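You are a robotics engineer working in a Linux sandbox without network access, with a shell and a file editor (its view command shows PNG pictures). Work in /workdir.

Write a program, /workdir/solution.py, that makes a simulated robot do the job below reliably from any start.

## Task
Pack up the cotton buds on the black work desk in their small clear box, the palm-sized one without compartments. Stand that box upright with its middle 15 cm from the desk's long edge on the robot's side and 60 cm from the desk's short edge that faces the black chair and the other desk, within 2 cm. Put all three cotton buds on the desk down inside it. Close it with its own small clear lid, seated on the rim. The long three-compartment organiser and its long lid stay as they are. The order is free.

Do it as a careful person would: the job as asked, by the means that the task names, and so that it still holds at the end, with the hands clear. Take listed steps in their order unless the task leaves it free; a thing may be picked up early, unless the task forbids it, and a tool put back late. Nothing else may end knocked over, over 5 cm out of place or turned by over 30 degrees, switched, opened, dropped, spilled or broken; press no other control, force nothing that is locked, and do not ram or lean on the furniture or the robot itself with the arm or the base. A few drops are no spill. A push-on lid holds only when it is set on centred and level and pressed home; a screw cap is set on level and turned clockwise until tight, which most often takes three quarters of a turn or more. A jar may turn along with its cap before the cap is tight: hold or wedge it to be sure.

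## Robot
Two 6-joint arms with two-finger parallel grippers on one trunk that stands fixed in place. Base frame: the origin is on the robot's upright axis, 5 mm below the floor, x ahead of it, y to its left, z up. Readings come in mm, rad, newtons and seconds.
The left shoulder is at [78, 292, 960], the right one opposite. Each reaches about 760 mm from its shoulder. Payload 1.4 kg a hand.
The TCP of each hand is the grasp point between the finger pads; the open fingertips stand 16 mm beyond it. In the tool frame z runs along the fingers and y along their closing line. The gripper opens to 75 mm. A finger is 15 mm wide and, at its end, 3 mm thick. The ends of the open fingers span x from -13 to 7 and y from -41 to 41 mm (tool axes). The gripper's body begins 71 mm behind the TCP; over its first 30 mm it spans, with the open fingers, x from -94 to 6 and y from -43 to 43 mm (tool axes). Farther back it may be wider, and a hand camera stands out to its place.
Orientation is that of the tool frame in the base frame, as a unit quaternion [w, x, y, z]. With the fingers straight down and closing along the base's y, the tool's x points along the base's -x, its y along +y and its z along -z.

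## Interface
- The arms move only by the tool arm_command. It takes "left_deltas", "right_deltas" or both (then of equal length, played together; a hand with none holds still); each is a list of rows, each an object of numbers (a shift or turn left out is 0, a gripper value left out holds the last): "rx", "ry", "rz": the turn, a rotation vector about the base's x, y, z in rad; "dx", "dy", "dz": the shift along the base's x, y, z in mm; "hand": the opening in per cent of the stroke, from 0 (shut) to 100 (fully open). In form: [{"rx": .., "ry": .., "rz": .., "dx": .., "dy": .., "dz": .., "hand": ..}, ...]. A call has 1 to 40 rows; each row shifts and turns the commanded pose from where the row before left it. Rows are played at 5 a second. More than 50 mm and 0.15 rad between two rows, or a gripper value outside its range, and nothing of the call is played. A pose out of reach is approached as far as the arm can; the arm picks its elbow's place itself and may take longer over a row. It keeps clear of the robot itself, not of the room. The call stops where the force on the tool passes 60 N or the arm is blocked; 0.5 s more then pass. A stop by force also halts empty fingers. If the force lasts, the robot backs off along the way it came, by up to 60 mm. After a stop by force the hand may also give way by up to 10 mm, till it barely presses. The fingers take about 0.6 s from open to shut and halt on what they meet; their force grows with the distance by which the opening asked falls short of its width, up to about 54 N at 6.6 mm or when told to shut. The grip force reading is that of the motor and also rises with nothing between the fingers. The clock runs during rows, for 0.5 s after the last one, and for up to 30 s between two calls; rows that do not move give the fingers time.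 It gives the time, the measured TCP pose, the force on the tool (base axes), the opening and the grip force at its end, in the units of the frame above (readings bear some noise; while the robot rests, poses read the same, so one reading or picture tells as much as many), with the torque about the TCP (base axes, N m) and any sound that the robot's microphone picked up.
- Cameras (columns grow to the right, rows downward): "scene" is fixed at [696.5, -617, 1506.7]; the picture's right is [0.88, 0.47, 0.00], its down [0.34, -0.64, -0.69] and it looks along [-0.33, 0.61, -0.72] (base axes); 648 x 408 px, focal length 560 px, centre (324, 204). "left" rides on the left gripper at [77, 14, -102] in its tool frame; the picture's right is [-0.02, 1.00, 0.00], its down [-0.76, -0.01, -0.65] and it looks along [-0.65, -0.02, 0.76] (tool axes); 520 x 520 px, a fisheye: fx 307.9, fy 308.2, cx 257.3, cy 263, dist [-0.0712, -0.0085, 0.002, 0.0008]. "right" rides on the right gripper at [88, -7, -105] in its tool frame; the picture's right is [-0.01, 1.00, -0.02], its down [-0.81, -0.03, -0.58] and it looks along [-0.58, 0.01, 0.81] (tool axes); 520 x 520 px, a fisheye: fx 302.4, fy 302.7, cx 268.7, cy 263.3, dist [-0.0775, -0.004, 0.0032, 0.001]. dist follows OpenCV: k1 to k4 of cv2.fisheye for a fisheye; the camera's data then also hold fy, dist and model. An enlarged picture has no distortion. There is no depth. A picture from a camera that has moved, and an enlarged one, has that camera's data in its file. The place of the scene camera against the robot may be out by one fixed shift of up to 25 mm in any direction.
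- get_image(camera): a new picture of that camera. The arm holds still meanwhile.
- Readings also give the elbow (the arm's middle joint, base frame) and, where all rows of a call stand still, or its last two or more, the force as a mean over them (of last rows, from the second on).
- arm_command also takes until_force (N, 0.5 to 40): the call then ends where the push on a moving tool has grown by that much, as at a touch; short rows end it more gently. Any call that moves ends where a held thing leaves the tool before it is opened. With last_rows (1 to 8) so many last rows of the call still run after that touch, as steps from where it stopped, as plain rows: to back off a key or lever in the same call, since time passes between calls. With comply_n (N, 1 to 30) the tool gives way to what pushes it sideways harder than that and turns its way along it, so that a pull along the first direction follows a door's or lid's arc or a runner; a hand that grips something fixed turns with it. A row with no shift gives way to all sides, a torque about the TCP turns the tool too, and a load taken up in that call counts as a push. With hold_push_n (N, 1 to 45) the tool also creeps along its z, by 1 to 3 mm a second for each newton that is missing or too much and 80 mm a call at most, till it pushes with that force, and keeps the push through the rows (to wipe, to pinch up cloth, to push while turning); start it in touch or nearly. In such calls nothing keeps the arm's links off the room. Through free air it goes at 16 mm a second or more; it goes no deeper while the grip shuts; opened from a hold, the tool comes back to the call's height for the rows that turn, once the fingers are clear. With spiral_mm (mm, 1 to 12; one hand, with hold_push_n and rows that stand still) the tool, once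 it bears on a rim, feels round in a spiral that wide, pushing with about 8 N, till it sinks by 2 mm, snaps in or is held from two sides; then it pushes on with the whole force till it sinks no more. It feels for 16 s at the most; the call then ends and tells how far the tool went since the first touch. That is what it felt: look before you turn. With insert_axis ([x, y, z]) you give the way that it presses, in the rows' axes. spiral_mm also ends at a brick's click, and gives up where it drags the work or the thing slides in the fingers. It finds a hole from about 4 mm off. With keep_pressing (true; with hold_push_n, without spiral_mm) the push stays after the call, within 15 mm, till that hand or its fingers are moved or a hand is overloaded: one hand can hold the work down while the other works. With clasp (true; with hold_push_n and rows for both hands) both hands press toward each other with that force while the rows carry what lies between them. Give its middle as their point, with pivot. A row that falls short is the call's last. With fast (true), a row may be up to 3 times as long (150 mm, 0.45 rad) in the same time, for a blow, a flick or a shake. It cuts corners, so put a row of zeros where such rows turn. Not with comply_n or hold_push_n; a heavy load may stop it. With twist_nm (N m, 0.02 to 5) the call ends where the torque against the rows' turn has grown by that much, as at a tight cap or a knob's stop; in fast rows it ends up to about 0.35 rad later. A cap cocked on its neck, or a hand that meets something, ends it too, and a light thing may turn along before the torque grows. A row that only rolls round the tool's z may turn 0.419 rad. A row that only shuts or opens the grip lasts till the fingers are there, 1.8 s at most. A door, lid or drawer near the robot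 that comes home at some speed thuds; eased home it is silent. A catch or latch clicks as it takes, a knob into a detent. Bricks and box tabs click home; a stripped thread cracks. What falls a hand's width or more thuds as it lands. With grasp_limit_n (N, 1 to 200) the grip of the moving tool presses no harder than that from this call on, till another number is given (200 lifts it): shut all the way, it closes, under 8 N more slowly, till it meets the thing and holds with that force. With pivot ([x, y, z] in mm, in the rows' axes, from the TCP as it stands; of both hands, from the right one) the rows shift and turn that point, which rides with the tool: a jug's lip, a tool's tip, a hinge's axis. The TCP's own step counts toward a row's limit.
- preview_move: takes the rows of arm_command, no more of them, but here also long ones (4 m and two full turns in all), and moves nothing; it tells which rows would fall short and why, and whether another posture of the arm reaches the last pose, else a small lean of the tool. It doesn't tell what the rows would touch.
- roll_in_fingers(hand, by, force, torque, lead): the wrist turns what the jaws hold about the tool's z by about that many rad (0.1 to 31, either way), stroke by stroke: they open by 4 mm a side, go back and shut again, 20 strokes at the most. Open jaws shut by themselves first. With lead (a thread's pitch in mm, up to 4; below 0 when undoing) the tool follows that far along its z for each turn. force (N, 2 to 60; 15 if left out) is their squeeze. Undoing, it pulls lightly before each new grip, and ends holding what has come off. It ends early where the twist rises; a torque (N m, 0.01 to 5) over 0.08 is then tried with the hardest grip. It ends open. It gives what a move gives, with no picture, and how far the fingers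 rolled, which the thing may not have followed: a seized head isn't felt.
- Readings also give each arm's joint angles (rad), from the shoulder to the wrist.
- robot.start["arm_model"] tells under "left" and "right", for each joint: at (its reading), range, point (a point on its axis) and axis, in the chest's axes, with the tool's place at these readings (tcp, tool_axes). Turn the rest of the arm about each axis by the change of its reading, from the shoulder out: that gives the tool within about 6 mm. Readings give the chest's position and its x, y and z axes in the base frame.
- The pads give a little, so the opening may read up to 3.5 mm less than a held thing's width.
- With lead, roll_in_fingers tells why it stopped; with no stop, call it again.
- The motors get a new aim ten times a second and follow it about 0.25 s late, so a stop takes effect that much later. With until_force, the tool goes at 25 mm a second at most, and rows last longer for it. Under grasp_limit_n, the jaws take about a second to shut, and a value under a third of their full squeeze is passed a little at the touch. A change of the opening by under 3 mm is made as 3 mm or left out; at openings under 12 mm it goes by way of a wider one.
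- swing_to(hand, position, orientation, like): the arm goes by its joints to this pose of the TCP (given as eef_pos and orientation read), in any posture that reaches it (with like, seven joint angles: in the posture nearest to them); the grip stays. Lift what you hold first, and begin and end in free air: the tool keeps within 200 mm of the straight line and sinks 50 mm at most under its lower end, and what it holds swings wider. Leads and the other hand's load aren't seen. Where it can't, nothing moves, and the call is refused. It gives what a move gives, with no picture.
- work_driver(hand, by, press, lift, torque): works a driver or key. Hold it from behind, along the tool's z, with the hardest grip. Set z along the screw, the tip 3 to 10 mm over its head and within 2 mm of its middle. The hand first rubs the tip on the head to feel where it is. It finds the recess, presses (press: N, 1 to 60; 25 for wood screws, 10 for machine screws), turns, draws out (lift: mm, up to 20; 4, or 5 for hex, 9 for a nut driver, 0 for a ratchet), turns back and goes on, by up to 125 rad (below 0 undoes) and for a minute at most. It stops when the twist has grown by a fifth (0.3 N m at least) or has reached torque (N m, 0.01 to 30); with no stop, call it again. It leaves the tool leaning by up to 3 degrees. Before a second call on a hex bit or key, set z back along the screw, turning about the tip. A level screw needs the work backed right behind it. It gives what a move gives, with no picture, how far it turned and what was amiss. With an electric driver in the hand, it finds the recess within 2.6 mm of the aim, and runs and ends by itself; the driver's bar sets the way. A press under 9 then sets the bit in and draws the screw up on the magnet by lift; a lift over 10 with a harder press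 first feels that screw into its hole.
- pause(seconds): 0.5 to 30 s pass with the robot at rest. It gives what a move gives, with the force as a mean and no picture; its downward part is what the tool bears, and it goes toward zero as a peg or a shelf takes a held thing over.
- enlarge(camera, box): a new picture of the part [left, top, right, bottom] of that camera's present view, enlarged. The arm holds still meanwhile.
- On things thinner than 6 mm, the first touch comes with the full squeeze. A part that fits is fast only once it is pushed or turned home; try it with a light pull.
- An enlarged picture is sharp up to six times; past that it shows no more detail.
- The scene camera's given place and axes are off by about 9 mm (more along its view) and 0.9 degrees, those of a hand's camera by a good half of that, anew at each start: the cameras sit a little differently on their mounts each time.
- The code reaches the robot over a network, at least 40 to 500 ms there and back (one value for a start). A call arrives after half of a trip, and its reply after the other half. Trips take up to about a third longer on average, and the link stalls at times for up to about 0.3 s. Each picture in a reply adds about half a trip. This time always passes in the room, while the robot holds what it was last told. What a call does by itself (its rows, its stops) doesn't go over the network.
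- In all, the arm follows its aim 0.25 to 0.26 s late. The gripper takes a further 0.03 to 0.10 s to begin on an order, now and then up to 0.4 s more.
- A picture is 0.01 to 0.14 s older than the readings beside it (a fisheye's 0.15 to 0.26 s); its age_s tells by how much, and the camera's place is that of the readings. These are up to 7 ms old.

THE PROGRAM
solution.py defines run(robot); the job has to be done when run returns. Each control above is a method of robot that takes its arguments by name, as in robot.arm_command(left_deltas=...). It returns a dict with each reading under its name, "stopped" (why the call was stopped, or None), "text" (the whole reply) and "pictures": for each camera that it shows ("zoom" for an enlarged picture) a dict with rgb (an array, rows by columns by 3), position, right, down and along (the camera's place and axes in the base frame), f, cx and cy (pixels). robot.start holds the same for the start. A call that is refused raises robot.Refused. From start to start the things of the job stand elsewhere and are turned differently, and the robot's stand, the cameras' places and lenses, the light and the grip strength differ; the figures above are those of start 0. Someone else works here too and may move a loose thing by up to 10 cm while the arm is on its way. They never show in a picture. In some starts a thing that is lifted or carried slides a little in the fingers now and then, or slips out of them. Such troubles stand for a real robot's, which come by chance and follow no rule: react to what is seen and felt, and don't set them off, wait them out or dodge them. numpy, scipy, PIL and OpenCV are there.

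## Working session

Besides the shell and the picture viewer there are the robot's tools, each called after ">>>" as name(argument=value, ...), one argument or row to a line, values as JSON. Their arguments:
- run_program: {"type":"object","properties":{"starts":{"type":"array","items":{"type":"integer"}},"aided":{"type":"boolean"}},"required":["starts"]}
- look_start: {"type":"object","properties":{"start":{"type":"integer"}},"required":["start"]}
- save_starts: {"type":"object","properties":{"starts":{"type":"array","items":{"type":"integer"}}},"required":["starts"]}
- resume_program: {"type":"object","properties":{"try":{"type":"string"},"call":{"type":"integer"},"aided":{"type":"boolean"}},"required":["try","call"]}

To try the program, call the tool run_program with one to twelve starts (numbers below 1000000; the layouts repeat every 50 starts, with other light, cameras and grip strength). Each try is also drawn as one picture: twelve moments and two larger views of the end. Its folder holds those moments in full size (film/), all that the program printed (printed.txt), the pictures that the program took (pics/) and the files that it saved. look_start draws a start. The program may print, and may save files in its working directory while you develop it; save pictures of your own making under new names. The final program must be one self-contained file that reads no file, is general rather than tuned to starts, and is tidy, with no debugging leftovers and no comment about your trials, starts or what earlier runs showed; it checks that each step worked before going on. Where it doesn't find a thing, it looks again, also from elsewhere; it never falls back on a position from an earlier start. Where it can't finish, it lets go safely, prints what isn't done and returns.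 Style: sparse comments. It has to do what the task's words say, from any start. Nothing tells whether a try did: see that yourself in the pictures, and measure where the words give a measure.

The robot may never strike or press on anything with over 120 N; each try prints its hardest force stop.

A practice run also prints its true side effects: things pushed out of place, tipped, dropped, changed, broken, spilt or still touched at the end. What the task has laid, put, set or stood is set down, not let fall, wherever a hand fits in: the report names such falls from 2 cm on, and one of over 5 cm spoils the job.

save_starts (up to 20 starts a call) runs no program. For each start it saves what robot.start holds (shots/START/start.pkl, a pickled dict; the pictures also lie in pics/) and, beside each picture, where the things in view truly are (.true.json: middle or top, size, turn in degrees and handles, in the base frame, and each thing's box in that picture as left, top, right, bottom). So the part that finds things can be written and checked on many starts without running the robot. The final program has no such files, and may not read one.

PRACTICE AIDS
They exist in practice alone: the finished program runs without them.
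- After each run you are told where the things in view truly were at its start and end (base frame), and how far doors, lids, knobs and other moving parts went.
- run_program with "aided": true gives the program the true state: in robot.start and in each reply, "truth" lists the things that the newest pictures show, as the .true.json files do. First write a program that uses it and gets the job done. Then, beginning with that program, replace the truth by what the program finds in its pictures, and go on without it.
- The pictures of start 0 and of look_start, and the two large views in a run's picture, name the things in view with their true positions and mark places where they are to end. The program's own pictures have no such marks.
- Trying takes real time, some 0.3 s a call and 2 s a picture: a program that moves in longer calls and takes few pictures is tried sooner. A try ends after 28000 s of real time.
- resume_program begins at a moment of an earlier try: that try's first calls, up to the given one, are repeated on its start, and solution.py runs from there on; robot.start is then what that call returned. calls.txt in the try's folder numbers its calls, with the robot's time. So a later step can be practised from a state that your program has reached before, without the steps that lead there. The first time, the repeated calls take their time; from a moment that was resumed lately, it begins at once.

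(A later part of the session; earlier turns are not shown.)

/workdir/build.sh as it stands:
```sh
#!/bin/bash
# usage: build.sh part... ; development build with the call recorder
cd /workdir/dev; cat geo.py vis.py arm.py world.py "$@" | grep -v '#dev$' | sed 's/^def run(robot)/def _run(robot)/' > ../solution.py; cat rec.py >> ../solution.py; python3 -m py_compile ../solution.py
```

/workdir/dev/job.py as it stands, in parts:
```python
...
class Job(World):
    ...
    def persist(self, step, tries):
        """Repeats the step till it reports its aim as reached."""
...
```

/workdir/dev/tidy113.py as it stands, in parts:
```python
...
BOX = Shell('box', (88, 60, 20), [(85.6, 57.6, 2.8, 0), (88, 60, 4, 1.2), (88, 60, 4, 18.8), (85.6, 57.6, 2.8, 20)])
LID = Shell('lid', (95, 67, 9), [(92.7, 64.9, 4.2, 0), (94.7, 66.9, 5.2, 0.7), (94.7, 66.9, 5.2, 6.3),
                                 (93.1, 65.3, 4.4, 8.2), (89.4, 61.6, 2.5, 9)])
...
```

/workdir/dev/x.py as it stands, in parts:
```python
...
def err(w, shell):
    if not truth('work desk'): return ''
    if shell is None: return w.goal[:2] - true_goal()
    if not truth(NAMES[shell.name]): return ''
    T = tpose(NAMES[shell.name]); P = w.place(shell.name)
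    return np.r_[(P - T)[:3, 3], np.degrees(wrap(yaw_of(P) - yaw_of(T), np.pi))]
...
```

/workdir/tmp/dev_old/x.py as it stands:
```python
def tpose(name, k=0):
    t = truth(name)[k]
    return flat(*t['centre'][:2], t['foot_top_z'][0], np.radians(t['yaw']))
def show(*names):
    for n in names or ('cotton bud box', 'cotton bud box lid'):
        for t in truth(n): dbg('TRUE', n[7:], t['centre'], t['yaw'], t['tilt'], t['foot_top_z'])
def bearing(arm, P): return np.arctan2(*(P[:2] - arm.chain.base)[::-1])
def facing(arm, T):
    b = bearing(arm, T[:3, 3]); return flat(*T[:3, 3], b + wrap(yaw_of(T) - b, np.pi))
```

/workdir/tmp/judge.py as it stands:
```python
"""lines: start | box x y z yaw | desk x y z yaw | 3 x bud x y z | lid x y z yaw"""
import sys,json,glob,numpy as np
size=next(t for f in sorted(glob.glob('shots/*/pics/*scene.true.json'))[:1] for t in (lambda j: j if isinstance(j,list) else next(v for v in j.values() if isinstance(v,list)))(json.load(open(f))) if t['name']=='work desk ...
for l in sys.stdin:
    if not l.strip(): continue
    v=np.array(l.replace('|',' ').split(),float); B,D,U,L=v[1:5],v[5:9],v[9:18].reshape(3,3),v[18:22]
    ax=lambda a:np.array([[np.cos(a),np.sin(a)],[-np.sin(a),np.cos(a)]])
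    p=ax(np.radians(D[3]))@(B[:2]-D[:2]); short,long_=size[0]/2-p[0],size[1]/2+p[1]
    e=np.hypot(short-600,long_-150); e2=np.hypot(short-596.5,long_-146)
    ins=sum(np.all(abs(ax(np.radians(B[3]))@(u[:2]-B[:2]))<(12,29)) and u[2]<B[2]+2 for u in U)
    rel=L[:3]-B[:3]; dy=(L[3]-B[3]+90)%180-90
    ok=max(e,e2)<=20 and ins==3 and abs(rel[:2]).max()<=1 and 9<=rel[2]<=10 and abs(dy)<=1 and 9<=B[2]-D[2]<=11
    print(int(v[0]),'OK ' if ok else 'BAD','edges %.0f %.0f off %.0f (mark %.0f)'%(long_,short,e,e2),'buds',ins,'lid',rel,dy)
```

>>> run_program(
  starts=[524,525,526,527,528,529,530,531,532,533,534,535],
)

```text
start 524: the program ran to its end; ended at 838 s after 318 calls; force stops 0; side effects: none; picture: runs/115_start524/film.png
truly, at the start (base frame, mm): cotton bud box middle [410.0, -224.0, 755.0], turned -6.0 degrees; work desk top [713.0, 41.0, 745.0], turned -93.0 degrees; cotton bud middle [435.0, 33.0, 747.0], turned 104.0 degrees; cotton bud middle [408.0, -44.0, 747.0], turned -43.0 degrees; cotton bud middle [656.0, 44.0, 747.0], turned 113.0 degrees; cotton bud box lid middle [581.0, -101.0, 749.0], turned 51.0 degrees; nail sticker sheet middle [703.0, -324.0, 745.0], its own corners [[678.0, -369.0, 745.0], [740.0, -360.0, 745.0], [728.0, -279.0, 745.0], [667.0, -287.0, 745.0]], 100% lying open
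truly, at the end (base frame, mm): cotton bud box middle [503.0, 40.0, 755.0], turned -8.0 degrees; work desk top [713.0, 41.0, 745.0], turned -93.0 degrees; cotton bud middle [497.0, 17.0, 751.0], turned 172.0 degrees; cotton bud middle [499.0, 38.0, 751.0], turned -7.0 degrees; cotton bud middle [497.0, 27.0, 751.0], turned 172.0 degrees; cotton bud box lid middle [504.0, 41.0, 764.0], turned -8.0 degrees; practice tile middle [638.0, 381.0, 750.0], turned 3.0 degrees; sixty second key middle [696.0, 497.0, 835.0], slid to -0.0 (shut 0.0, open 2.0)
truly, parts that move: sixty second key slides from 0 (shut) to 2 (open) mm: -0 at the start, -0 to -0 on the way, -0 at the end; thirty second key slides from 0 (shut) to 2 (open) mm: -0 at the start, -0 to -0 on the way, -0 at the end

start 525: the program ran to its end; ended at 781 s after 286 calls; force stops 0; side effects: none; picture: runs/115_start525/film.png
truly, at the start (base frame, mm): cotton bud box middle [502.0, -128.0, 756.0], turned 1.0 degrees; work desk top [727.0, 146.0, 746.0], turned -87.0 degrees; cotton bud middle [378.0, 333.0, 748.0], turned -91.0 degrees; cotton bud middle [430.0, 154.0, 748.0], turned 67.0 degrees; cotton bud middle [645.0, 189.0, 748.0], turned 137.0 degrees; cotton bud box lid middle [704.0, 41.0, 750.0], turned 129.0 degrees; practice tile middle [631.0, 431.0, 751.0], turned -52.0 degrees
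truly, at the end (base frame, mm): cotton bud box middle [518.0, 125.0, 756.0], turned 5.0 degrees; work desk top [727.0, 146.0, 746.0], turned -87.0 degrees; cotton bud middle [512.0, 141.0, 752.0], turned -175.0 degrees; cotton bud middle [515.0, 111.0, 752.0], turned 7.0 degrees; cotton bud middle [513.0, 129.0, 752.0], turned -176.0 degrees; cotton bud box lid middle [518.0, 125.0, 765.0], turned -175.0 degrees; practice tile middle [631.0, 431.0, 751.0], turned -52.0 degrees; sixty second key middle [662.0, 598.0, 836.0], slid to -0.0 (shut 0.0, open 2.0)
truly, parts that move: sixty second key slides from 0 (shut) to 2 (open) mm: -0 at the start, -0 to -0 on the way, -0 at the end; thirty second key slides from 0 (shut) to 2 (open) mm: -0 at the start, -0 to -0 on the way, -0 at the end

start 526: the program ran to its end; ended at 1394 s after 505 calls; force stops 0; side effects: none; picture: runs/115_start526/film.png
truly, at the start (base frame, mm): cotton bud box middle [455.0, -115.0, 756.0], turned 7.0 degrees; work desk top [733.0, 137.0, 746.0], turned -87.0 degrees; cotton bud middle [412.0, 125.0, 748.0], turned -49.0 degrees; cotton bud middle [424.0, 27.0, 748.0], turned 70.0 degrees; cotton bud middle [651.0, 297.0, 748.0], turned -64.0 degrees; cotton bud box lid middle [626.0, 28.0, 750.0], turned -115.0 degrees
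truly, at the end (base frame, mm): cotton bud box middle [526.0, 114.0, 756.0], turned 72.0 degrees; work desk top [733.0, 137.0, 746.0], turned -87.0 degrees; cotton bud middle [522.0, 120.0, 752.0], turned 56.0 degrees; cotton bud middle [504.0, 126.0, 752.0], turned 71.0 degrees; cotton bud middle [509.0, 124.0, 752.0], turned 70.0 degrees; cotton bud box lid middle [525.0, 114.0, 765.0], turned 72.0 degrees; sixty second key middle [671.0, 589.0, 836.0], slid to -0.0 (shut 0.0, open 2.0)
truly, parts that move: sixty second key slides from 0 (shut) to 2 (open) mm: -0 at the start, -0 to -0 on the way, -0 at the end; thirty second key slides from 0 (shut) to 2 (open) mm: -0 at the start, -0 to -0 on the way, -0 at the end

start 527: the program ran to its end; ended at 135 s after 50 calls; force stops 0; side effects: none; picture: runs/115_start527/film.png
truly, at the start (base frame, mm): cotton bud box middle [520.0, -187.0, 769.0], turned 11.0 degrees; work desk top [729.0, 129.0, 760.0], turned -84.0 degrees; cotton bud middle [464.0, 349.0, 762.0], turned 126.0 degrees; cotton bud middle [386.0, 57.0, 762.0], turned 88.0 degrees; cotton bud middle [676.0, 253.0, 762.0], turned 48.0 degrees; cotton bud box lid middle [582.0, -16.0, 764.0], turned -17.0 degrees
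truly, at the end (base frame, mm): cotton bud box middle [520.0, -187.0, 769.0], turned 11.0 degrees; work desk top [729.0, 129.0, 760.0], turned -84.0 degrees; cotton bud middle [464.0, 349.0, 762.0], turned 126.0 degrees; cotton bud middle [386.0, 57.0, 762.0], turned 88.0 degrees; cotton bud middle [676.0, 253.0, 762.0], turned 48.0 degrees; cotton bud box lid middle [582.0, -16.0, 764.0], turned -17.0 degrees; sixty second key middle [641.0, 577.0, 849.0], slid to -0.0 (shut 0.0, open 2.0); thirty second key middle [632.0, 660.0, 849.0], slid to -0.0 (shut 0.0, open 2.0); practice tile middle [663.0, 465.0, 764.0], turned -9.0 degrees
truly, parts that move: sixty second key slides from 0 (shut) to 2 (open) mm: -0 at the start, -0 to -0 on the way, -0 at the end; thirty second key slides from 0 (shut) to 2 (open) mm: -0 at the start, -0 to -0 on the way, -0 at the end
Stopped, as the desk's corner was not found. Not done: finding the box, its lid and its place; putting the buds in; closing the box; standing the box at its place

start 528: the program ran to its end; ended at 845 s after 322 calls; force stops 0; side effects: none; picture: runs/115_start528/film.png
truly, at the start (base frame, mm): cotton bud box middle [524.0, -59.0, 769.0], turned 2.0 degrees; work desk top [719.0, 25.0, 759.0], turned -92.0 degrees; cotton bud middle [463.0, 207.0, 761.0], turned 115.0 degrees; cotton bud middle [420.0, 58.0, 761.0], turned -23.0 degrees; cotton bud middle [644.0, 276.0, 761.0], turned -120.0 degrees; cotton bud box lid middle [689.0, -66.0, 764.0], turned -83.0 degrees
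truly, at the end (base frame, mm): cotton bud box middle [512.0, 25.0, 769.0], turned -9.0 degrees; work desk top [719.0, 25.0, 759.0], turned -92.0 degrees; cotton bud middle [508.0, 28.0, 765.0], turned 173.0 degrees; cotton bud middle [505.0, 9.0, 765.0], turned -8.0 degrees; cotton bud middle [507.0, 23.0, 765.0], turned 173.0 degrees; cotton bud box lid middle [512.0, 25.0, 779.0], turned 171.0 degrees; practice tile middle [650.0, 360.0, 764.0], turned 20.0 degrees; sixty second key middle [698.0, 480.0, 849.0], slid to -0.0 (shut 0.0, open 2.0)
truly, parts that move: sixty second key slides from 0 (shut) to 2 (open) mm: -0 at the start, -0 to -0 on the way, -0 at the end; thirty second key slides from 0 (shut) to 2 (open) mm: -0 at the start, -0 to -0 on the way, -0 at the end

start 529: the program ran to its end; ended at 708 s after 286 calls; force stops 0; side effects: none; picture: runs/115_start529/film.png
truly, at the start (base frame, mm): cotton bud box middle [389.0, -180.0, 755.0], turned 7.0 degrees; work desk top [660.0, 112.0, 745.0], turned -84.0 degrees; cotton bud middle [433.0, 275.0, 747.0], turned -111.0 degrees; cotton bud middle [331.0, 59.0, 747.0], turned -34.0 degrees; cotton bud middle [598.0, 291.0, 747.0], turned 172.0 degrees; cotton bud box lid middle [572.0, -117.0, 750.0], turned 170.0 degrees; practice tile middle [527.0, 425.0, 750.0], turned -10.0 degrees
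truly, at the end (base frame, mm): cotton bud box middle [454.0, 82.0, 755.0], turned 1.0 degrees; work desk top [660.0, 112.0, 745.0], turned -84.0 degrees; cotton bud middle [451.0, 63.0, 751.0], turned -179.0 degrees; cotton bud middle [450.0, 90.0, 751.0], turned 2.0 degrees; cotton bud middle [451.0, 80.0, 751.0], turned -178.0 degrees; cotton bud box lid middle [455.0, 83.0, 765.0], turned -179.0 degrees; practice tile middle [527.0, 425.0, 750.0], turned -10.0 degrees; sixty second key middle [572.0, 560.0, 835.0], slid to -0.0 (shut 0.0, open 2.0); thirty second key middle [563.0, 643.0, 835.0], slid to -0.0 (shut 0.0, open 2.0); nail lamp middle [602.0, 605.0, 790.0], turned -84.0 degrees
truly, parts that move: sixty second key slides from 0 (shut) to 2 (open) mm: -0 at the start, -0 to -0 on the way, -0 at the end; thirty second key slides from 0 (shut) to 2 (open) mm: -0 at the start, -0 to -0 on the way, -0 at the end

start 530: the program ran to its end; ended at 666 s after 252 calls; force stops 0; side effects: none; picture: runs/115_start530/film.png
truly, at the start (base frame, mm): cotton bud box middle [433.0, -176.0, 763.0], turned 4.0 degrees; work desk top [726.0, 54.0, 753.0], turned -90.0 degrees; cotton bud middle [590.0, 241.0, 755.0], turned -29.0 degrees; cotton bud middle [387.0, 4.0, 755.0], turned 169.0 degrees; cotton bud middle [442.0, 221.0, 755.0], turned 94.0 degrees; cotton bud box lid middle [663.0, -105.0, 757.0], turned 7.0 degrees
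truly, at the end (base frame, mm): cotton bud box middle [517.0, 40.0, 763.0], turned -7.0 degrees; work desk top [726.0, 54.0, 753.0], turned -90.0 degrees; cotton bud middle [512.0, 35.0, 759.0], turned -7.0 degrees; cotton bud middle [513.0, 44.0, 759.0], turned 172.0 degrees; cotton bud middle [510.0, 23.0, 759.0], turned 180.0 degrees; cotton bud box lid middle [517.0, 40.0, 772.0], turned -7.0 degrees; sixty second key middle [684.0, 508.0, 843.0], slid to -0.0 (shut 0.0, open 2.0); practice tile middle [650.0, 372.0, 758.0], turned 10.0 degrees; thirty second key middle [683.0, 592.0, 843.0], slid to -0.0 (shut 0.0, open 2.0)
truly, parts that move: sixty second key slides from 0 (shut) to 2 (open) mm: -0 at the start, -0 to -0 on the way, -0 at the end; thirty second key slides from 0 (shut) to 2 (open) mm: -0 at the start, -0 to -0 on the way, -0 at the end

start 531: the program ran to its end; ended at 553 s after 226 calls; force stops 0; side effects: none; picture: runs/115_start531/film.png
truly, at the start (base frame, mm): cotton bud box middle [407.0, -239.0, 753.0], turned -3.0 degrees; work desk top [644.0, 76.0, 743.0], turned -92.0 degrees; cotton bud middle [354.0, 288.0, 745.0], turned -70.0 degrees; cotton bud middle [359.0, -135.0, 745.0], turned 155.0 degrees; cotton bud middle [502.0, 241.0, 745.0], turned 89.0 degrees; cotton bud box lid middle [533.0, -89.0, 747.0], turned -5.0 degrees; beige cloth middle [679.0, -434.0, 749.0], its own corners [[768.0, -355.0, 751.0], [760.0, -369.0, 754.0], [758.0, -394.0, 758.0], [764.0, -355.0, 747.0]], 26% lying open
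truly, at the end (base frame, mm): cotton bud box middle [435.0, 75.0, 753.0], turned -12.0 degrees; work desk top [644.0, 76.0, 743.0], turned -92.0 degrees; cotton bud middle [426.0, 53.0, 749.0], turned -13.0 degrees; cotton bud middle [433.0, 87.0, 749.0], turned 168.0 degrees; cotton bud middle [430.0, 74.0, 749.0], turned 170.0 degrees; cotton bud box lid middle [435.0, 76.0, 762.0], turned -12.0 degrees; sixty second key middle [618.0, 531.0, 833.0], slid to -0.0 (shut 0.0, open 2.0); practice tile middle [587.0, 407.0, 748.0], turned -65.0 degrees; thirty second key middle [621.0, 615.0, 833.0], slid to -0.0 (shut 0.0, open 2.0); nail lamp middle [654.0, 572.0, 787.0], turned -92.0 degrees
truly, parts that move: sixty second key slides from 0 (shut) to 2 (open) mm: -0 at the start, -0 to -0 on the way, -0 at the end; thirty second key slides from 0 (shut) to 2 (open) mm: -0 at the start, -0 to -0 on the way, -0 at the end

start 532: the program ran to its end; ended at 829 s after 308 calls; force stops 0; side effects: none; picture: runs/115_start532/film.png
truly, at the start (base frame, mm): cotton bud box middle [453.0, -89.0, 753.0], turned 1.0 degrees; work desk top [739.0, 105.0, 743.0], turned -89.0 degrees; cotton bud middle [396.0, 123.0, 745.0], turned 9.0 degrees; cotton bud middle [466.0, 5.0, 745.0], turned -138.0 degrees; cotton bud middle [506.0, 331.0, 745.0], turned 95.0 degrees; cotton bud box lid middle [677.0, -94.0, 748.0], turned 60.0 degrees; practice tile middle [718.0, 449.0, 748.0], turned -1.0 degrees; sixty second key middle [691.0, 559.0, 833.0], slid to -0.0 (shut 0.0, open 2.0)
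truly, at the end (base frame, mm): cotton bud box middle [523.0, 87.0, 753.0], turned -7.0 degrees; work desk top [739.0, 105.0, 743.0], turned -89.0 degrees; cotton bud middle [521.0, 97.0, 749.0], turned -6.0 degrees; cotton bud middle [519.0, 84.0, 749.0], turned 174.0 degrees; cotton bud middle [517.0, 72.0, 749.0], turned 175.0 degrees; cotton bud box lid middle [524.0, 88.0, 763.0], turned -7.0 degrees
truly, parts that move: sixty second key slides from 0 (shut) to 2 (open) mm: -0 at the start, -0 to -0 on the way, -0 at the end; thirty second key slides from 0 (shut) to 2 (open) mm: -0 at the start, -0 to -0 on the way, -0 at the end

start 533: the program ran to its end; ended at 569 s after 229 calls; force stops 0; side effects: none; picture: runs/115_start533/film.png
truly, at the start (base frame, mm): cotton bud box middle [411.0, -164.0, 769.0], turned -9.0 degrees; work desk top [652.0, 44.0, 759.0], turned -95.0 degrees; cotton bud middle [353.0, 225.0, 761.0], turned -31.0 degrees; cotton bud middle [313.0, -27.0, 761.0], turned 25.0 degrees; cotton bud middle [514.0, 251.0, 761.0], turned 142.0 degrees; cotton bud box lid middle [568.0, -176.0, 764.0], turned 148.0 degrees; practice tile middle [641.0, 335.0, 764.0], turned 30.0 degrees
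truly, at the end (base frame, mm): cotton bud box middle [442.0, 53.0, 769.0], turned -7.0 degrees; work desk top [652.0, 44.0, 759.0], turned -95.0 degrees; cotton bud middle [438.0, 58.0, 765.0], turned -6.0 degrees; cotton bud middle [438.0, 31.0, 765.0], turned -6.0 degrees; cotton bud middle [439.0, 47.0, 765.0], turned 175.0 degrees; cotton bud box lid middle [442.0, 53.0, 779.0], turned 173.0 degrees; sixty second key middle [653.0, 500.0, 849.0], slid to -0.0 (shut 0.0, open 2.0); thirty second key middle [661.0, 584.0, 849.0], slid to -0.0 (shut 0.0, open 2.0); practice tile middle [641.0, 335.0, 764.0], turned 30.0 degrees; nail sticker sheet middle [628.0, -320.0, 760.0], its own corners [[602.0, -364.0, 759.0], [663.0, -357.0, 759.0], [655.0, -276.0, 759.0], [593.0, -282.0, 759.0]], 100% lying open; beige cloth middle [657.0, -467.0, 765.0], its own corners [[750.0, -393.0, 767.0], [742.0, -407.0, 770.0], [739.0, -431.0, 774.0], [747.0, -392.0, 764.0]], 26% lying open
truly, parts that move: sixty second key slides from 0 (shut) to 2 (open) mm: -0 at the start, -0 to -0 on the way, -0 at the end; thirty second key slides from 0 (shut) to 2 (open) mm: -0 at the start, -0 to -0 on the way, -0 at the end

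start 534: the program ran to its end; ended at 771 s after 293 calls; force stops 0; side effects: none; picture: runs/115_start534/film.png
truly, at the start (base frame, mm): cotton bud box middle [425.0, -51.0, 752.0], turned 7.0 degrees; work desk top [685.0, 58.0, 742.0], turned -86.0 degrees; cotton bud middle [406.0, 164.0, 744.0], turned 176.0 degrees; cotton bud middle [391.0, 63.0, 744.0], turned -81.0 degrees; cotton bud middle [550.0, 259.0, 744.0], turned 77.0 degrees; cotton bud box lid middle [535.0, -170.0, 746.0], turned 60.0 degrees; practice tile middle [656.0, 383.0, 747.0], turned 12.0 degrees; sixty second key middle [616.0, 509.0, 832.0], slid to -0.0 (shut 0.0, open 2.0)
truly, at the end (base frame, mm): cotton bud box middle [479.0, 36.0, 752.0], turned -48.0 degrees; work desk top [685.0, 58.0, 742.0], turned -86.0 degrees; cotton bud middle [487.0, 37.0, 748.0], turned 132.0 degrees; cotton bud middle [470.0, 22.0, 748.0], turned -45.0 degrees; cotton bud middle [476.0, 28.0, 748.0], turned -42.0 degrees; cotton bud box lid middle [479.0, 36.0, 761.0], turned -47.0 degrees; sixty second key middle [616.0, 509.0, 832.0], slid to -0.0 (shut 0.0, open 2.0); thirty second key middle [611.0, 592.0, 832.0], slid to -0.0 (shut 0.0, open 2.0); nail lamp middle [647.0, 553.0, 787.0], turned -86.0 degrees
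truly, parts that move: sixty second key slides from 0 (shut) to 2 (open) mm: -0 at the start, -0 to -0 on the way, -0 at the end; thirty second key slides from 0 (shut) to 2 (open) mm: -0 at the start, -0 to -0 on the way, -0 at the end

start 535: the program ran to its end; ended at 622 s after 248 calls; force stops 0; side effects: none; picture: runs/115_start535/film.png
truly, at the start (base frame, mm): cotton bud box middle [423.0, -140.0, 767.0], turned 1.0 degrees; work desk top [653.0, 100.0, 757.0], turned -85.0 degrees; cotton bud middle [319.0, 303.0, 759.0], turned 110.0 degrees; cotton bud middle [447.0, -55.0, 759.0], turned 35.0 degrees; cotton bud middle [532.0, 192.0, 759.0], turned -124.0 degrees; cotton bud box lid middle [611.0, 55.0, 762.0], turned -152.0 degrees; practice tile middle [615.0, 408.0, 762.0], turned -28.0 degrees; sixty second key middle [572.0, 549.0, 847.0], slid to -0.0 (shut 0.0, open 2.0)
truly, at the end (base frame, mm): cotton bud box middle [455.0, 68.0, 767.0], turned 8.0 degrees; work desk top [653.0, 100.0, 757.0], turned -85.0 degrees; cotton bud middle [452.0, 59.0, 763.0], turned -173.0 degrees; cotton bud middle [451.0, 84.0, 763.0], turned 7.0 degrees; cotton bud middle [452.0, 68.0, 763.0], turned -172.0 degrees; cotton bud box lid middle [455.0, 67.0, 777.0], turned -172.0 degrees; sixty second key middle [572.0, 549.0, 847.0], slid to -0.0 (shut 0.0, open 2.0); thirty second key middle [564.0, 633.0, 847.0], slid to -0.0 (shut 0.0, open 2.0); nail lamp middle [602.0, 594.0, 802.0], turned -85.0 degrees; practice tile middle [615.0, 408.0, 762.0], turned -28.0 degrees
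truly, parts that move: sixty second key slides from 0 (shut) to 2 (open) mm: -0 at the start, -0 to -0 on the way, -0 at the end; thirty second key slides from 0 (shut) to 2 (open) mm: -0 at the start, -0 to -0 on the way, -0 at the end
```

```bash
cd /workdir && python3 tmp/judge.py <<'E'
524 503 40 755 -8 | 713 41 745 -93 | 497 17 751 499 38 751 497 27 751 | 504 41 764 -8
525 518 125 756 5 | 727 146 746 -87 | 512 141 752 515 111 752 513 129 752 | 518 125 765 -175
526 526 114 756 72 | 733 137 746 -87 | 522 120 752 504 126 752 509 124 752 | 525 114 765 72
528 512 25 769 -9 | 719 25 759 -92 | 508 28 765 505 9 765 507 23 765 | 512 25 779 171
529 454 82 755 1 | 660 112 745 -84 | 451 63 751 450 90 751 451 80 751 | 455 83 765 -179
530 517 40 763 -7 | 726 54 753 -90 | 512 35 759 513 44 759 510 23 759 | 517 40 772 -7
531 435 75 753 -12 | 644 76 743 -92 | 426 53 749 433 87 749 430 74 749 | 435 76 762 -12
532 523 87 753 -7 | 739 105 743 -89 | 521 97 749 519 84 749 517 72 749 | 524 88 763 -7
533 442 53 769 -7 | 652 44 759 -95 | 438 58 765 438 31 765 439 47 765 | 442 53 779 173
534 479 36 752 -48 | 685 58 742 -86 | 487 37 748 470 22 748 476 28 748 | 479 36 761 -47
535 455 68 767 8 | 653 100 757 -85 | 452 59 763 451 84 763 452 68 763 | 455 67 777 -172
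E
grep -n "def measure_desk" -B2 -A45 dev/world.py; grep -n "def .*desk\|def .*edge\|def .*corner" dev/vis.py; ls runs/115_start527/pics | tr '\n' ' '; cat tmp/pm.py
```

```text
524 OK  edges 146 595 off 7 (mark 2) buds 3 lid [1. 1. 9.] 0.0
525 OK  edges 146 596 off 5 (mark 0) buds 3 lid [0. 0. 9.] 0.0
526 OK  edges 148 594 off 6 (mark 3) buds 3 lid [-1.  0.  9.] 0.0
528 OK  edges 149 599 off 1 (mark 4) buds 3 lid [ 0.  0. 10.] 0.0
529 OK  edges 148 598 off 3 (mark 3) buds 3 lid [ 1.  1. 10.] 0.0
530 OK  edges 147 592 off 8 (mark 4) buds 3 lid [0. 0. 9.] 0.0
531 OK  edges 147 598 off 3 (mark 2) buds 3 lid [0. 1. 9.] 0.0
532 OK  edges 140 592 off 13 (mark 8) buds 3 lid [ 1.  1. 10.] 0.0
533 OK  edges 146 597 off 5 (mark 1) buds 3 lid [ 0.  0. 10.] 0.0
534 OK  edges 149 599 off 1 (mark 4) buds 3 lid [0. 0. 9.] 1.0
535 OK  edges 156 592 off 10 (mark 11) buds 3 lid [ 0. -1. 10.] 0.0
190-        return ok
191-
192:    def measure_desk(self):
193-        """Finds the desk's corner on the chair's side, then its edges abreast of the goal."""
194-        arm = self.right
195-        for y, roll in product((-470, -580, -360), ROLLS):
196-            P = np.array([380., y])
197-            if self.peer(P, 330, roll, arm):
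198-                view = arm.look()
199-                if self.sight_edge(arm, view, 0, P, 130) and self.sight_edge(arm, view, 1, P, 200):
200-                    break
201-        else:
202-            raise GiveUp("the desk's corner was not found")
203-        for axis, spot in ((1, (GOAL[0], 0, 0)), (0, (0, GOAL[1] - 100, 0))):
204-            P = apply(self.place('corner'), spot)
205-            views = (arm.look() for roll in ROLLS if self.peer(P, 220, roll, arm))
206-            if not any(self.sight_edge(arm, view, axis, P, 50) for view in views):
207-                raise GiveUp("the desk's edges could not be measured")
208-
209-    @property
210-    def goal(self):
211-        return apply(self.place('corner'), GOAL)
212-
213-    def sight_bud(self, camera, T, reach):
214-        """Pose of the loose bud within reach (mm) of T, or None."""
215-        T = flat(*T[:2, 3], self.desk + 2, yaw_of(T))
216-        view = camera.look(apply(T, BUD_ENDS), reach + 22)
217-        if view is None:
218-            return None
219-        m = Map(view, T[2, 3], T[:2, 3] - 60 - reach, T[:2, 3] + 60 + reach, 1.5)
220-        guesses = sorted((S for _, S in match_buds(m, 3)), key=lambda S: np.linalg.norm(S - T))
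221-        fits = (fit_bud(view, S) for S in guesses + [T])
222-        alone = (S for S, score in fits if score > 0.3)
223-        crowded = (spanning(ends) for S in guesses[:1] for ends, whole in buds_around(view, S) if whole)
224-        bud = next((S for S in chain(alone, crowded) if BOX.gap(self.place('box'), [S[:3, 3]]) > 0), None)
225-        dbg('bud', camera.name, None if bud is None else buderr(apply(bud, BUD_ENDS)))
226-        return bud
227-
228-    def find_buds(self, count, near=None):
229-        """Searches till that many buds are known to lie outside the box."""
230-        def is_new(T):
231-            return all(np.linalg.norm((T - B)[:2, 3]) > (30 if abs(T[:2, 0] @ B[:2, 0]) > 0.95 else 12)
232-                       for B in self.buds)
233-        for camera in self.lookouts(near):
234-            for score, T in match_buds(self.chart(camera, self.desk + 2, 1.5)):
235-                if score > 0.25 and is_new(T) and BOX.gap(self.place('box'), [T[:3, 3]]) > 0:
236-                    dbg('budcand', score, T[:2, 3])
237-                    T = self.sight_bud(camera, T, 8)
171:def edge_evidence(view, X, tangent, normal, reach):
403:def find_edge(m, axis, allowed):
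000_left.json 000_left.png 000_right.json 000_right.png 000_scene.json 000_scene.png 004_zoom.json 004_zoom.png 005_zoom.json 005_zoom.png 007_zoom.json 007_zoom.png 013_zoom.json 013_zoom.png 014_zoom.json 014_zoom.png 016_zoom.json 016_zoom.png 019_scene.json 019_scene.png 022_zoom.json 022_zoom.png 025_zoom.json 025_zoom.png 028_zoom.json 028_zoom.png 031_zoom.json 031_zoom.png 033_zoom.json 033_zoom.png 036_zoom.json 036_zoom.png 039_zoom.json 039_zoom.png 042_zoom.json 042_zoom.png 045_right.json 045_right.png 047_right.json 047_right.png 050_right.json 050_right.png 052_right.json 052_right.png 055_right.json 055_right.png 058_right.json 058_right.png 060_right.json 060_right.png 063_right.json 063_right.png 066_right.json 066_right.png import sys,glob,os,cv2,numpy as np
run,cols,size=sys.argv[1],int(sys.argv[2]),int(sys.argv[3]); want=list(map(int,sys.argv[4:]))
calls=[l.split() for l in open('runs/%s/calls.txt'%run)]
nums=[int(c[0]) for c in calls if c[3] in('enlarge','get_image')]
files=[f for f in sorted(glob.glob('runs/%s/pics/*.png'%run),key=lambda f:int(os.path.basename(f).split('_')[0])) if not os.path.basename(f).startswith('000')]
print(len(nums),len(files)); M=dict(zip(nums,files)); T=[]
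if len(want)==2: want=[n for n in nums if want[0]<=n<=want[1]]
for n in want:
    im=cv2.imread(M[n]); s=size/max(im.shape[:2]); im=cv2.resize(im,None,fx=s,fy=s,interpolation=cv2.INTER_AREA)
    t=np.zeros((size,size,3),np.uint8); t[:im.shape[0],:im.shape[1]]=im[:size,:size]; cv2.putText(t,str(n),(3,16),0,.55,(0,255,255),2); T.append(t)
while len(T)%cols: T.append(T[0]*0)
cv2.imwrite('tmp/a.png',np.vstack([np.hstack(T[i:i+cols]) for i in range(0,len(T),cols)]))
```

```bash
cd /workdir && sed -n 395,440p dev/vis.py; sed -n 1,191p dev/world.py; python3 tmp/pm.py 115_start527 3 420 31 60
```

```text
            continue
        pix = np.argwhere(labels == 1 + np.argmax(np.bincount(labels.ravel())[1:]))[:, ::-1]
        reach = pix @ outward
        end = pix[reach > reach.max() - 1 / pixel].mean(axis=0)
        tips.append(end + outward * (reach.max() - end @ outward))
    return np.median(tips, axis=0) if tips else None


def find_edge(m, axis, allowed):
    """Two points on the straight border where, going up the axis (0: x, 1: y), the wood-coloured floor
    gives way to the grey desk. Only the allowed part of the map counts."""
    smooth = cv2.GaussianBlur(m.rgb, (0, 0), 0.7)
    warmth = np.log((smooth[..., 0] + 4) / (smooth[..., 2] + 4))
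    warm = np.clip((warmth - np.percentile(warmth[m.valid], 25) - 0.08) / 0.2, 0, 1)
    warm, valid, allowed, P = (np.moveaxis(a, 1 - axis, 1) for a in (warm, m.valid, allowed, m.P))
    n = int(16 / m.step)
    step = ndimage.correlate1d(warm, np.r_[np.ones(n), -np.ones(n)] / n, axis=1)
    step *= ndimage.minimum_filter1d(valid, 2 * n, axis=1, mode='constant') & allowed
    rows, cols = np.nonzero((step > 0.55) & (step == ndimage.maximum_filter1d(step, 2 * n, axis=1)))
    if len(rows) * m.step < 80:
        return None
    votes = [np.bincount(np.int32((cols - s * rows + 200) / 2)) for s in np.arange(-0.2, 0.2, 0.005)]
    k = np.argmax([v.max() for v in votes])
    line = (0.005 * k - 0.2, 2 * np.argmax(votes[k]) - 199)
    for tolerance in (2.5, 1.5):
        on = abs(cols - np.polyval(line, rows)) < tolerance
        line = np.polyfit(rows[on], cols[on], 1)
    if on.sum() * m.step < 80:
        return None
    ends = np.percentile(rows[on], (10, 90))
    across = np.eye(3)[axis] * m.step
    return np.array([P[int(r), 0] + across * (np.polyval(line, int(r)) - 0.5) for r in ends])
from arm import *  #dev


WORK_ZONE = np.array([(240., -480.), (800., 520.)])
LOOKOUTS = [(450, -250), (450, 0), (450, 250), (620, -150), (620, 100), (600, 330)]
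ROLLS = (0., 1.4, -1.4)
TRIM = 3.  # The long edge's wood-coloured trim looks like the floor.
GOAL = (150. - TRIM, 600., 0.)
FLOOR, SEATED = 4., 15.


class World:
    """What is known about the desk and the things on it, and how to look for them."""

    def __init__(self, robot):
        self.belief = Belief()
        self.belief.set('desk', 750., [15])
        self.belief.set('corner', (330, -550, 0), (100, 200, 0.1))
        self.arms = self.left, self.right = [Arm(robot, self.belief, name) for name in ('left', 'right')]
        self.scene = Scene(robot, self.belief)
        self.studied, self.buds, self.packed, self.misses = [], [], [], 0
        self.lid_lifted, self.lid_rest = False, np.eye(4)

    @property
    def desk(self):
        return self.belief['desk'][0]

    @property
    def lid_raised(self):
        return self.lid_rest[2, 3] > 0

    def place(self, name):
        x, y, yaw = self.belief[name]
        return flat(x, y, self.desk, yaw) @ (self.lid_rest if name == 'lid' else np.eye(4))

    def assume(self, shell, T, doubt=30.):
        self.belief.set(shell.name, (*T[:2, 3], yaw_of(T)), (doubt, doubt, doubt / 60))

    def nearest(self, P):
        return min(self.arms, key=lambda arm: arm.distance(P))

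    def move(self, arm, T, opening=None, within=None):
        """Moves an empty hand clear over all things, with the other arm out of the way."""
        (self.left if arm is self.right else self.right).park()
        far = np.linalg.norm(T[:2, 3] - arm.pose[:2, 3]) > 200
        arm.go(T, self.desk + (130 if far else 65), opening, within)

    def peer(self, P, distance, roll=0., arm=None):
        """Brings a hand camera over P and returns its arm, or None if that is out of reach."""
        arm = arm or self.nearest(P)
        T = arm.vantage(np.array([P[0], P[1], self.desk]), distance, roll)
        if T is None:
            return None
        self.move(arm, T, STROKE)
        return arm

    def overview(self):
        """The fixed camera, with the arms out of its view and its pose corrected by the open box."""
        for arm in self.arms:
            arm.park()
        if self.studied and not self.lid_lifted:
            self.sight(self.scene, BOX, 55)
        return self.scene

    def lookouts(self, near=None):
        """Yields one camera after another, each set to see a part of the desk."""
        for roll in ROLLS[:2] if near is not None else ():
            if arm := self.peer(near, 320, roll):
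                yield arm
        yield self.overview()
        for roll, P in product(ROLLS, np.array(LOOKOUTS)):
            if arm := self.peer(P, 330, roll):
                yield arm

    def chart(self, camera, z, step):
        view = camera.look()
        radius = 1000 if camera is self.scene else 330
        return Map(view, z, *np.clip([view.eye[:2] - radius, view.eye[:2] + radius], *WORK_ZONE), step)

    def take_in(self, camera, shell, view, T, info, score):
        """Corrects the belief with the pose T that was fitted in the view, unless the two disagree."""
        floor = np.diag(np.square([.25, .25, .4, .005, .005, .003])) * max(1, 1 + 30 * (0.7 - score)) ** 2
        root = np.linalg.cholesky(inv(inv(info + 1e-6 * np.eye(6)) + floor)).T
        back = inv(T) @ view.T
        return self.belief.update(camera.states + [shell.name, 'desk'],
                                  lambda: root @ untwist(back @ inv(camera.eye()) @ self.place(shell.name)), 5)

    def recognise_loose_lid(self, view, T, reach):
        """Fits of a lid that may lie on the desk at T, lie on the box or lean on it, likeliest first."""
        def rank(fit):
            x, y, z = apply(inv(box), fit[0][:3, 3])
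            just_the_box = np.hypot(x, y) < 15 and (z < 6 or fit[0][2, 2] < 0.985)
            return fit[2] + 0.15 * (12 < z < 22) + 0.025 * min(0, z + 1) - 0.3 * just_the_box
        box = self.place('box')
        to_box = (box - T)[:3, 3]
        near = BOX.gap(box, [T[:3, 3]]) < 90
        starts = [(T, 0.05), (shifted(T, (SEATED + 1) * UP), 0.2 if near else 0.05)]
        if near and np.linalg.norm(to_box) > 35:
            starts.append((shifted(T, 10 * UP, 0.3 * np.cross(unit(to_box), UP)), 0.1))
        return sorted((fit for S, slant in starts for fit in recognise(view, LID, S, reach, slant)), key=rank)[::-1]

    def sight(self, camera, shell, reach=15., unknown=False):
        """Looks for the shell within reach (mm) of its believed place and corrects the belief. Returns the score."""
        T = self.place(shell.name)
        view = camera.look(apply(T, shell.points), reach + 6)
        if view is None:
            return 0
        on_desk = flat(*T[:2, 3], self.desk, yaw_of(T))
        loose = shell is LID and self.lid_lifted
        fits = self.recognise_loose_lid(view, on_desk, reach) if loose else recognise(view, shell, on_desk, reach)
        if not fits:
            dbg('see', camera.name, shell.name, 'NOT')
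            return 0
        S, info, score = fits[0]
        rest = inv(flat(*S[:2, 3], self.desk, yaw_of(S))) @ S
        raised = loose and rest[2, 3] > 6
        dbg('see', camera.name, shell.name, score, (S - T)[:2, 3], untwist(rest)[2:5] * (1, 57, 57))
        if shell is LID and is_speckled(view, S):
            return 0
        if (unknown or loose) and not raised and not tells_apart(view, shell, S, score):
            return 0
        if shell is LID:
            self.lid_rest = rest if raised else np.eye(4)
        if raised or S[:2, 0] @ T[:2, 0] < 0 or not self.take_in(camera, shell, view, S, info, score):
            dbg('   moved', self.belief.misfit)
            self.assume(shell, S)
            if not raised and not self.take_in(camera, shell, view, S, info, score):
                self.assume(shell, T)
                return 0
        dbg('   misfit', self.belief.misfit, 'err', err(self, shell))
        return score

    def inspect(self, shell, distance, reach, arm=None, unknown=False):
        """Tries to sight the shell from several sides; returns the arm that looked at it, or None."""
        P = self.place(shell.name)[:3, 3]
        arm = arm or self.nearest(P)
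        if any(self.peer(P, distance, roll, arm) and self.sight(arm, shell, reach, unknown) for roll in ROLLS):
            return arm
        # On shiny ground the flat lid may show only from the fixed camera's side.
        return arm if shell is LID and self.sight(self.overview(), shell, reach, True) else None

    def find(self, shell):
        """Searches the desk for the shell till a closer look confirms it."""
        near = self.place(shell.name)[:3, 3] if shell.name in self.belief else None
        refuted = []
        for camera in self.lookouts(near):
            for score, T in match_shell(self.chart(camera, self.desk, 2.5), shell, 4):
                dbg('cand', camera.name, shell.name, score, T[:2, 3], np.degrees(yaw_of(T)))
                if score > 0.5 and sum(np.linalg.norm(T[:2, 3] - P) < 35 for P in refuted) < 2:
                    self.assume(shell, T, 50)
                    if self.inspect(shell, 280, 55, unknown=True):
                        return
                    refuted.append(T[:2, 3])
        raise GiveUp(f'the {shell.name} was not found')

    def locate(self, shell, arm=None):
        """Takes a close look at the shell, after a search if it is gone. Returns the arm that looks at it."""
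        if seer := self.inspect(shell, 190, 22, arm):
            return seer
        self.find(shell)
        if seer := self.inspect(shell, 190, 22) or self.inspect(shell, 280, 22):
            return seer
        raise Setback(f'the {shell.name} was lost from sight')

    def study(self, arm, shell):
        """Sees the shell from several sides, which also calibrates the arm."""
        views = zip((0., 1.2, -1.2, 0.), (260, 200, 200, 170), (50, 30, 30, 15))
        return sum(bool(self.peer(self.place(shell.name)[:3, 3], distance, roll, arm)) and self.sight(arm, shell, reach)
                   for roll, distance, reach in views) >= 2

    def sight_edge(self, arm, view, axis, P, reach):
        """Takes in the desk's long (axis 0) or short (1) edge, if it shows within reach of where it is expected."""
        m = Map(view, self.desk, P[:2] - 120 - reach, P[:2] + 120 + reach, 2.)
        local = apply(inv(self.place('corner')), m.P)
        allowed = abs(local[..., axis]) < reach
        if axis:
            allowed &= abs(local[..., 0] - 120) < 110
        points = find_edge(m, axis, allowed)
        if points is None:
            dbg('no edge', axis)
            return False
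        rays = (points - view.eye) @ view.T[:3, :3]

        def residual():
            eye = inv(self.place('corner')) @ arm.eye()
            d = rays @ eye[:3, :3].T
            return (eye[axis, 3] - d[:, axis] * eye[2, 3] / d[:, 2]) / 2
        ok = self.belief.update(arm.states + ['corner', 'desk'], residual, 5)
        dbg('edge', axis, ok, self.belief.misfit, 'goal err', err(self, None))
        return ok

24 24
```

View /workdir/tmp/a.png

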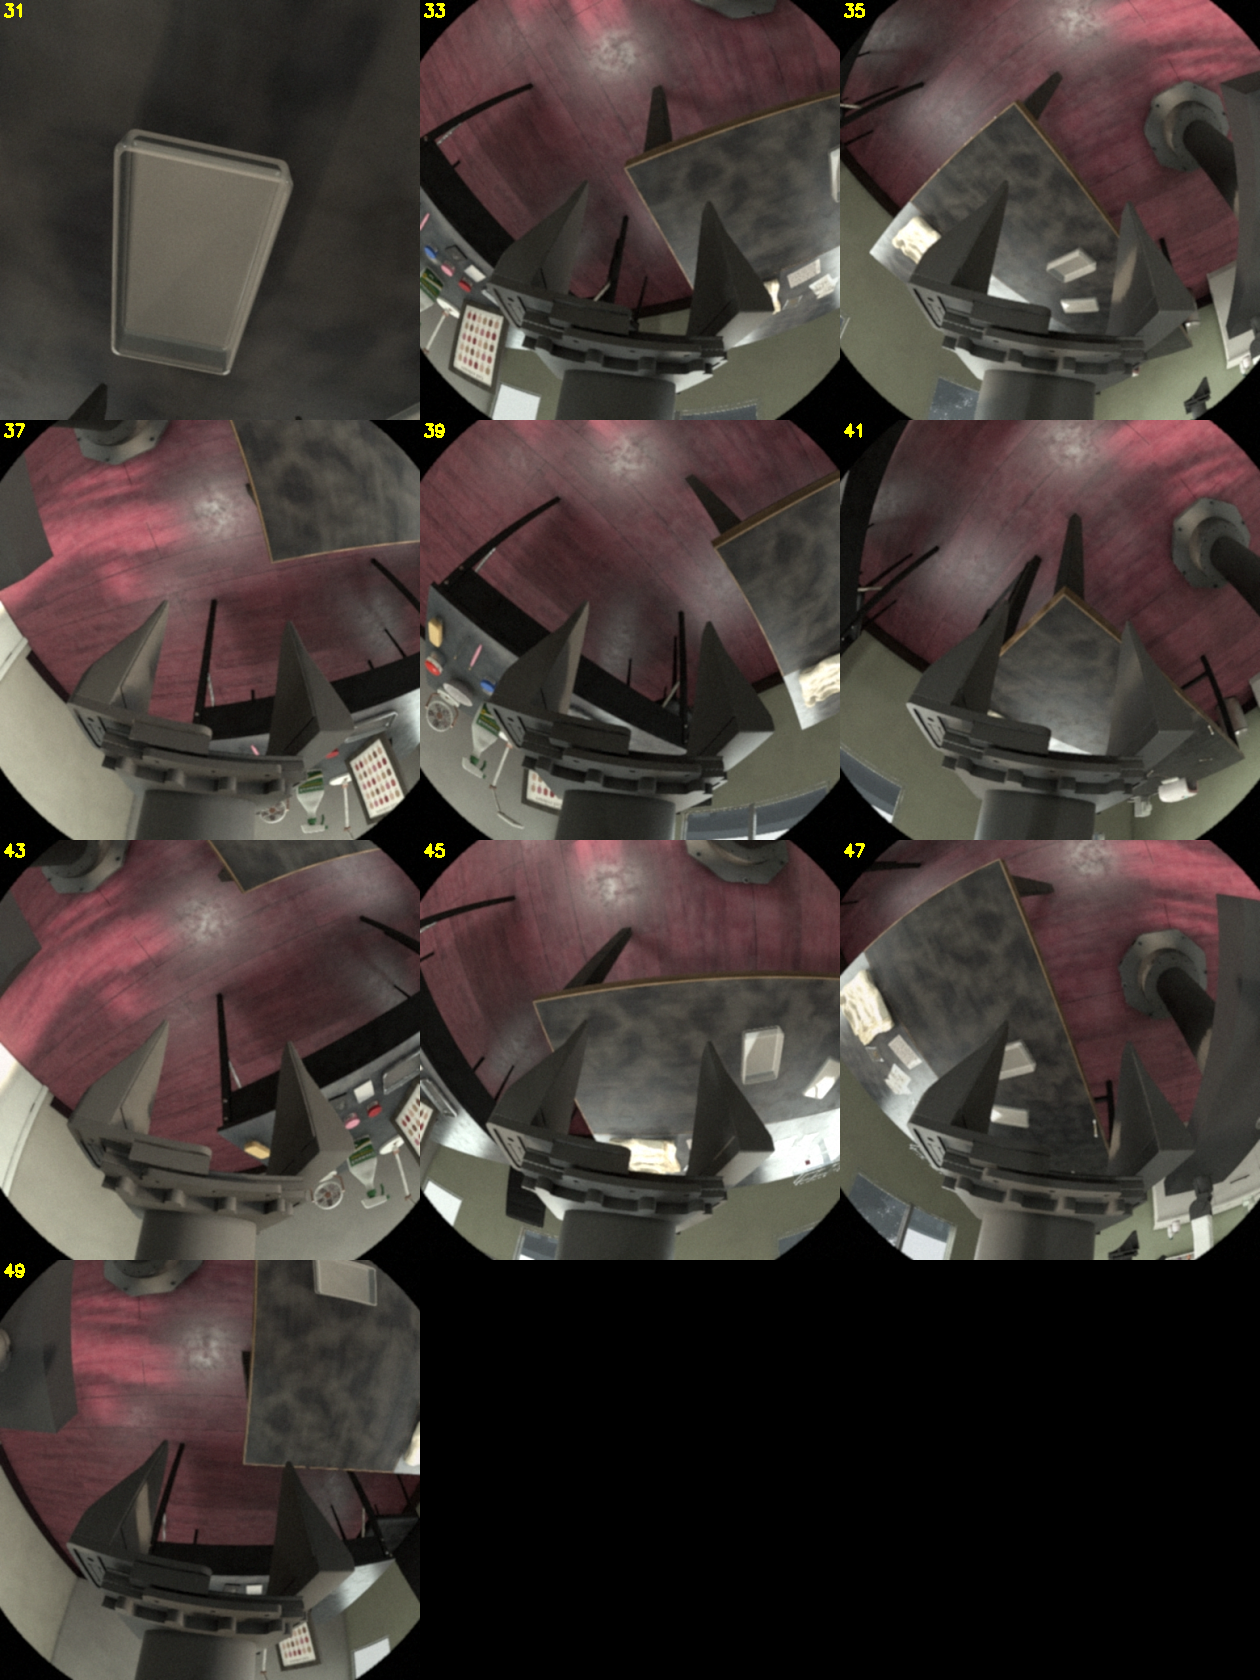

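```bash
cd /workdir && cat > tmp/floor.py <<'E'
import glob,cv2,numpy as np,re
seen={}
for f in sorted(glob.glob('runs/*/pics/000_scene.png')+glob.glob('shots/*/pics/*scene.png')):
    s=int(re.search(r'(?:start|shots/)(\d+)',f).group(1))
    if s in seen: continue
    im=cv2.imread(f)[...,::-1].astype(float)+4
    fl=np.median(im[300:400,5:100].reshape(-1,3),axis=0); dk=np.median(im[330:400,330:400].reshape(-1,3),axis=0)
    d=np.log(fl/dk); seen[s]=(d[0]-d[2],d[0]-d[1],d[1]-d[2],*fl)
A=np.array(list(seen.values())); S=np.array(list(seen))
print(len(A)); np.set_printoptions(precision=2,suppress=True,linewidth=160)
for k,n in enumerate(('R/B','R/G','G/B')):
    o=np.argsort(A[:,k]); print(n,np.percentile(A[:,k],(0,2,10,50,90,98,100)),'low',S[o[:6]],'high',S[o[-4:]])
sat=np.abs(A[:,:3]).max(1); o=np.argsort(sat); print('sat',sat[o[:8]],S[o[:8]]); print(np.array(seen[527]))
for n in ('045','047','050','060','063','066'):
    im=cv2.GaussianBlur(cv2.imread('runs/115_start527/pics/%s_right.png'%n)[...,::-1].astype(np.float32),(0,0),1)+4
    w=np.log(im[...,0]/im[...,2]); w2=np.log(im[...,0]/im[...,1:].min(2))
    globals().setdefault('T',[]).append(np.vstack([cv2.resize(np.uint8(np.clip(x*300,0,255)),(260,260)) for x in (w,w2)]))
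cv2.imwrite('tmp/a.png',np.hstack(T))
E
python3 tmp/floor.py; cat runs/115_start527/pics/045_right.json; ls runs | wc -l; df -h /workdir | tail -1
```

```text
193
R/B [-0.17 -0.11 -0.02  0.09  0.43  0.6   0.65] low [401 117 110   7  30   1] high [  0 503 104 127]
R/G [-0.08 -0.04 -0.01  0.03  0.33  0.43  0.53] low [401 117 201 171   1  34] high [127 529  64  22]
G/B [-0.16 -0.08 -0.03  0.03  0.16  0.26  0.32] low [ 64 117 110 401   7 533] high [  0 503 108 104]
sat [0.   0.   0.01 0.01 0.01 0.01 0.01 0.01] [ 71 526 121 517 106 413 207 222]
[  0.12   0.03   0.09 175.   181.   166.  ]
{"position": [322.1, -431.5, 1032.6], "right": [0.3716, 0.9261, -0.065], "down": [0.7993, -0.2836, 0.53], "along": [0.4724, -0.2489, -0.8455], "f": 300.4, "cx": 264.4, "cy": 253.0, "fy": 300.7, "dist": [-0.0469, -0.0036, 0.0026, 0.0012], "model": "fisheye", "age_s": 0.195}260
/dev/vda        252G   24G   58G  30% /
```

View /workdir/tmp/a.png

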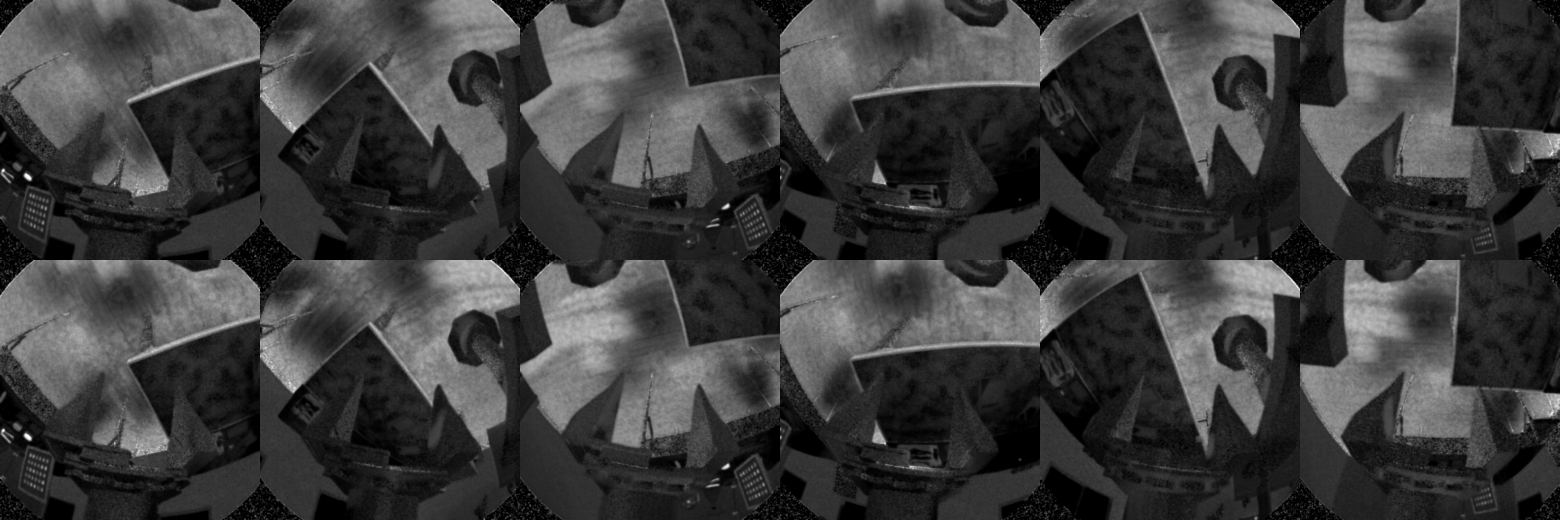

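```bash
cd /workdir && cat > dev/e40.py <<'E'
def _run(robot):
    job = Job(robot)
    try: job.persist(job.survey, 4); print('OK', err(job, None), err(job, BOX), err(job, LID), 'misses', sum('no edge' in l or re.search('edge . False', l) is not None for l in _OUT))
    except GiveUp as e: print('GIVEUP', e)
E
./build.sh x.py job.py e40.py
```

```text
(no output)
```

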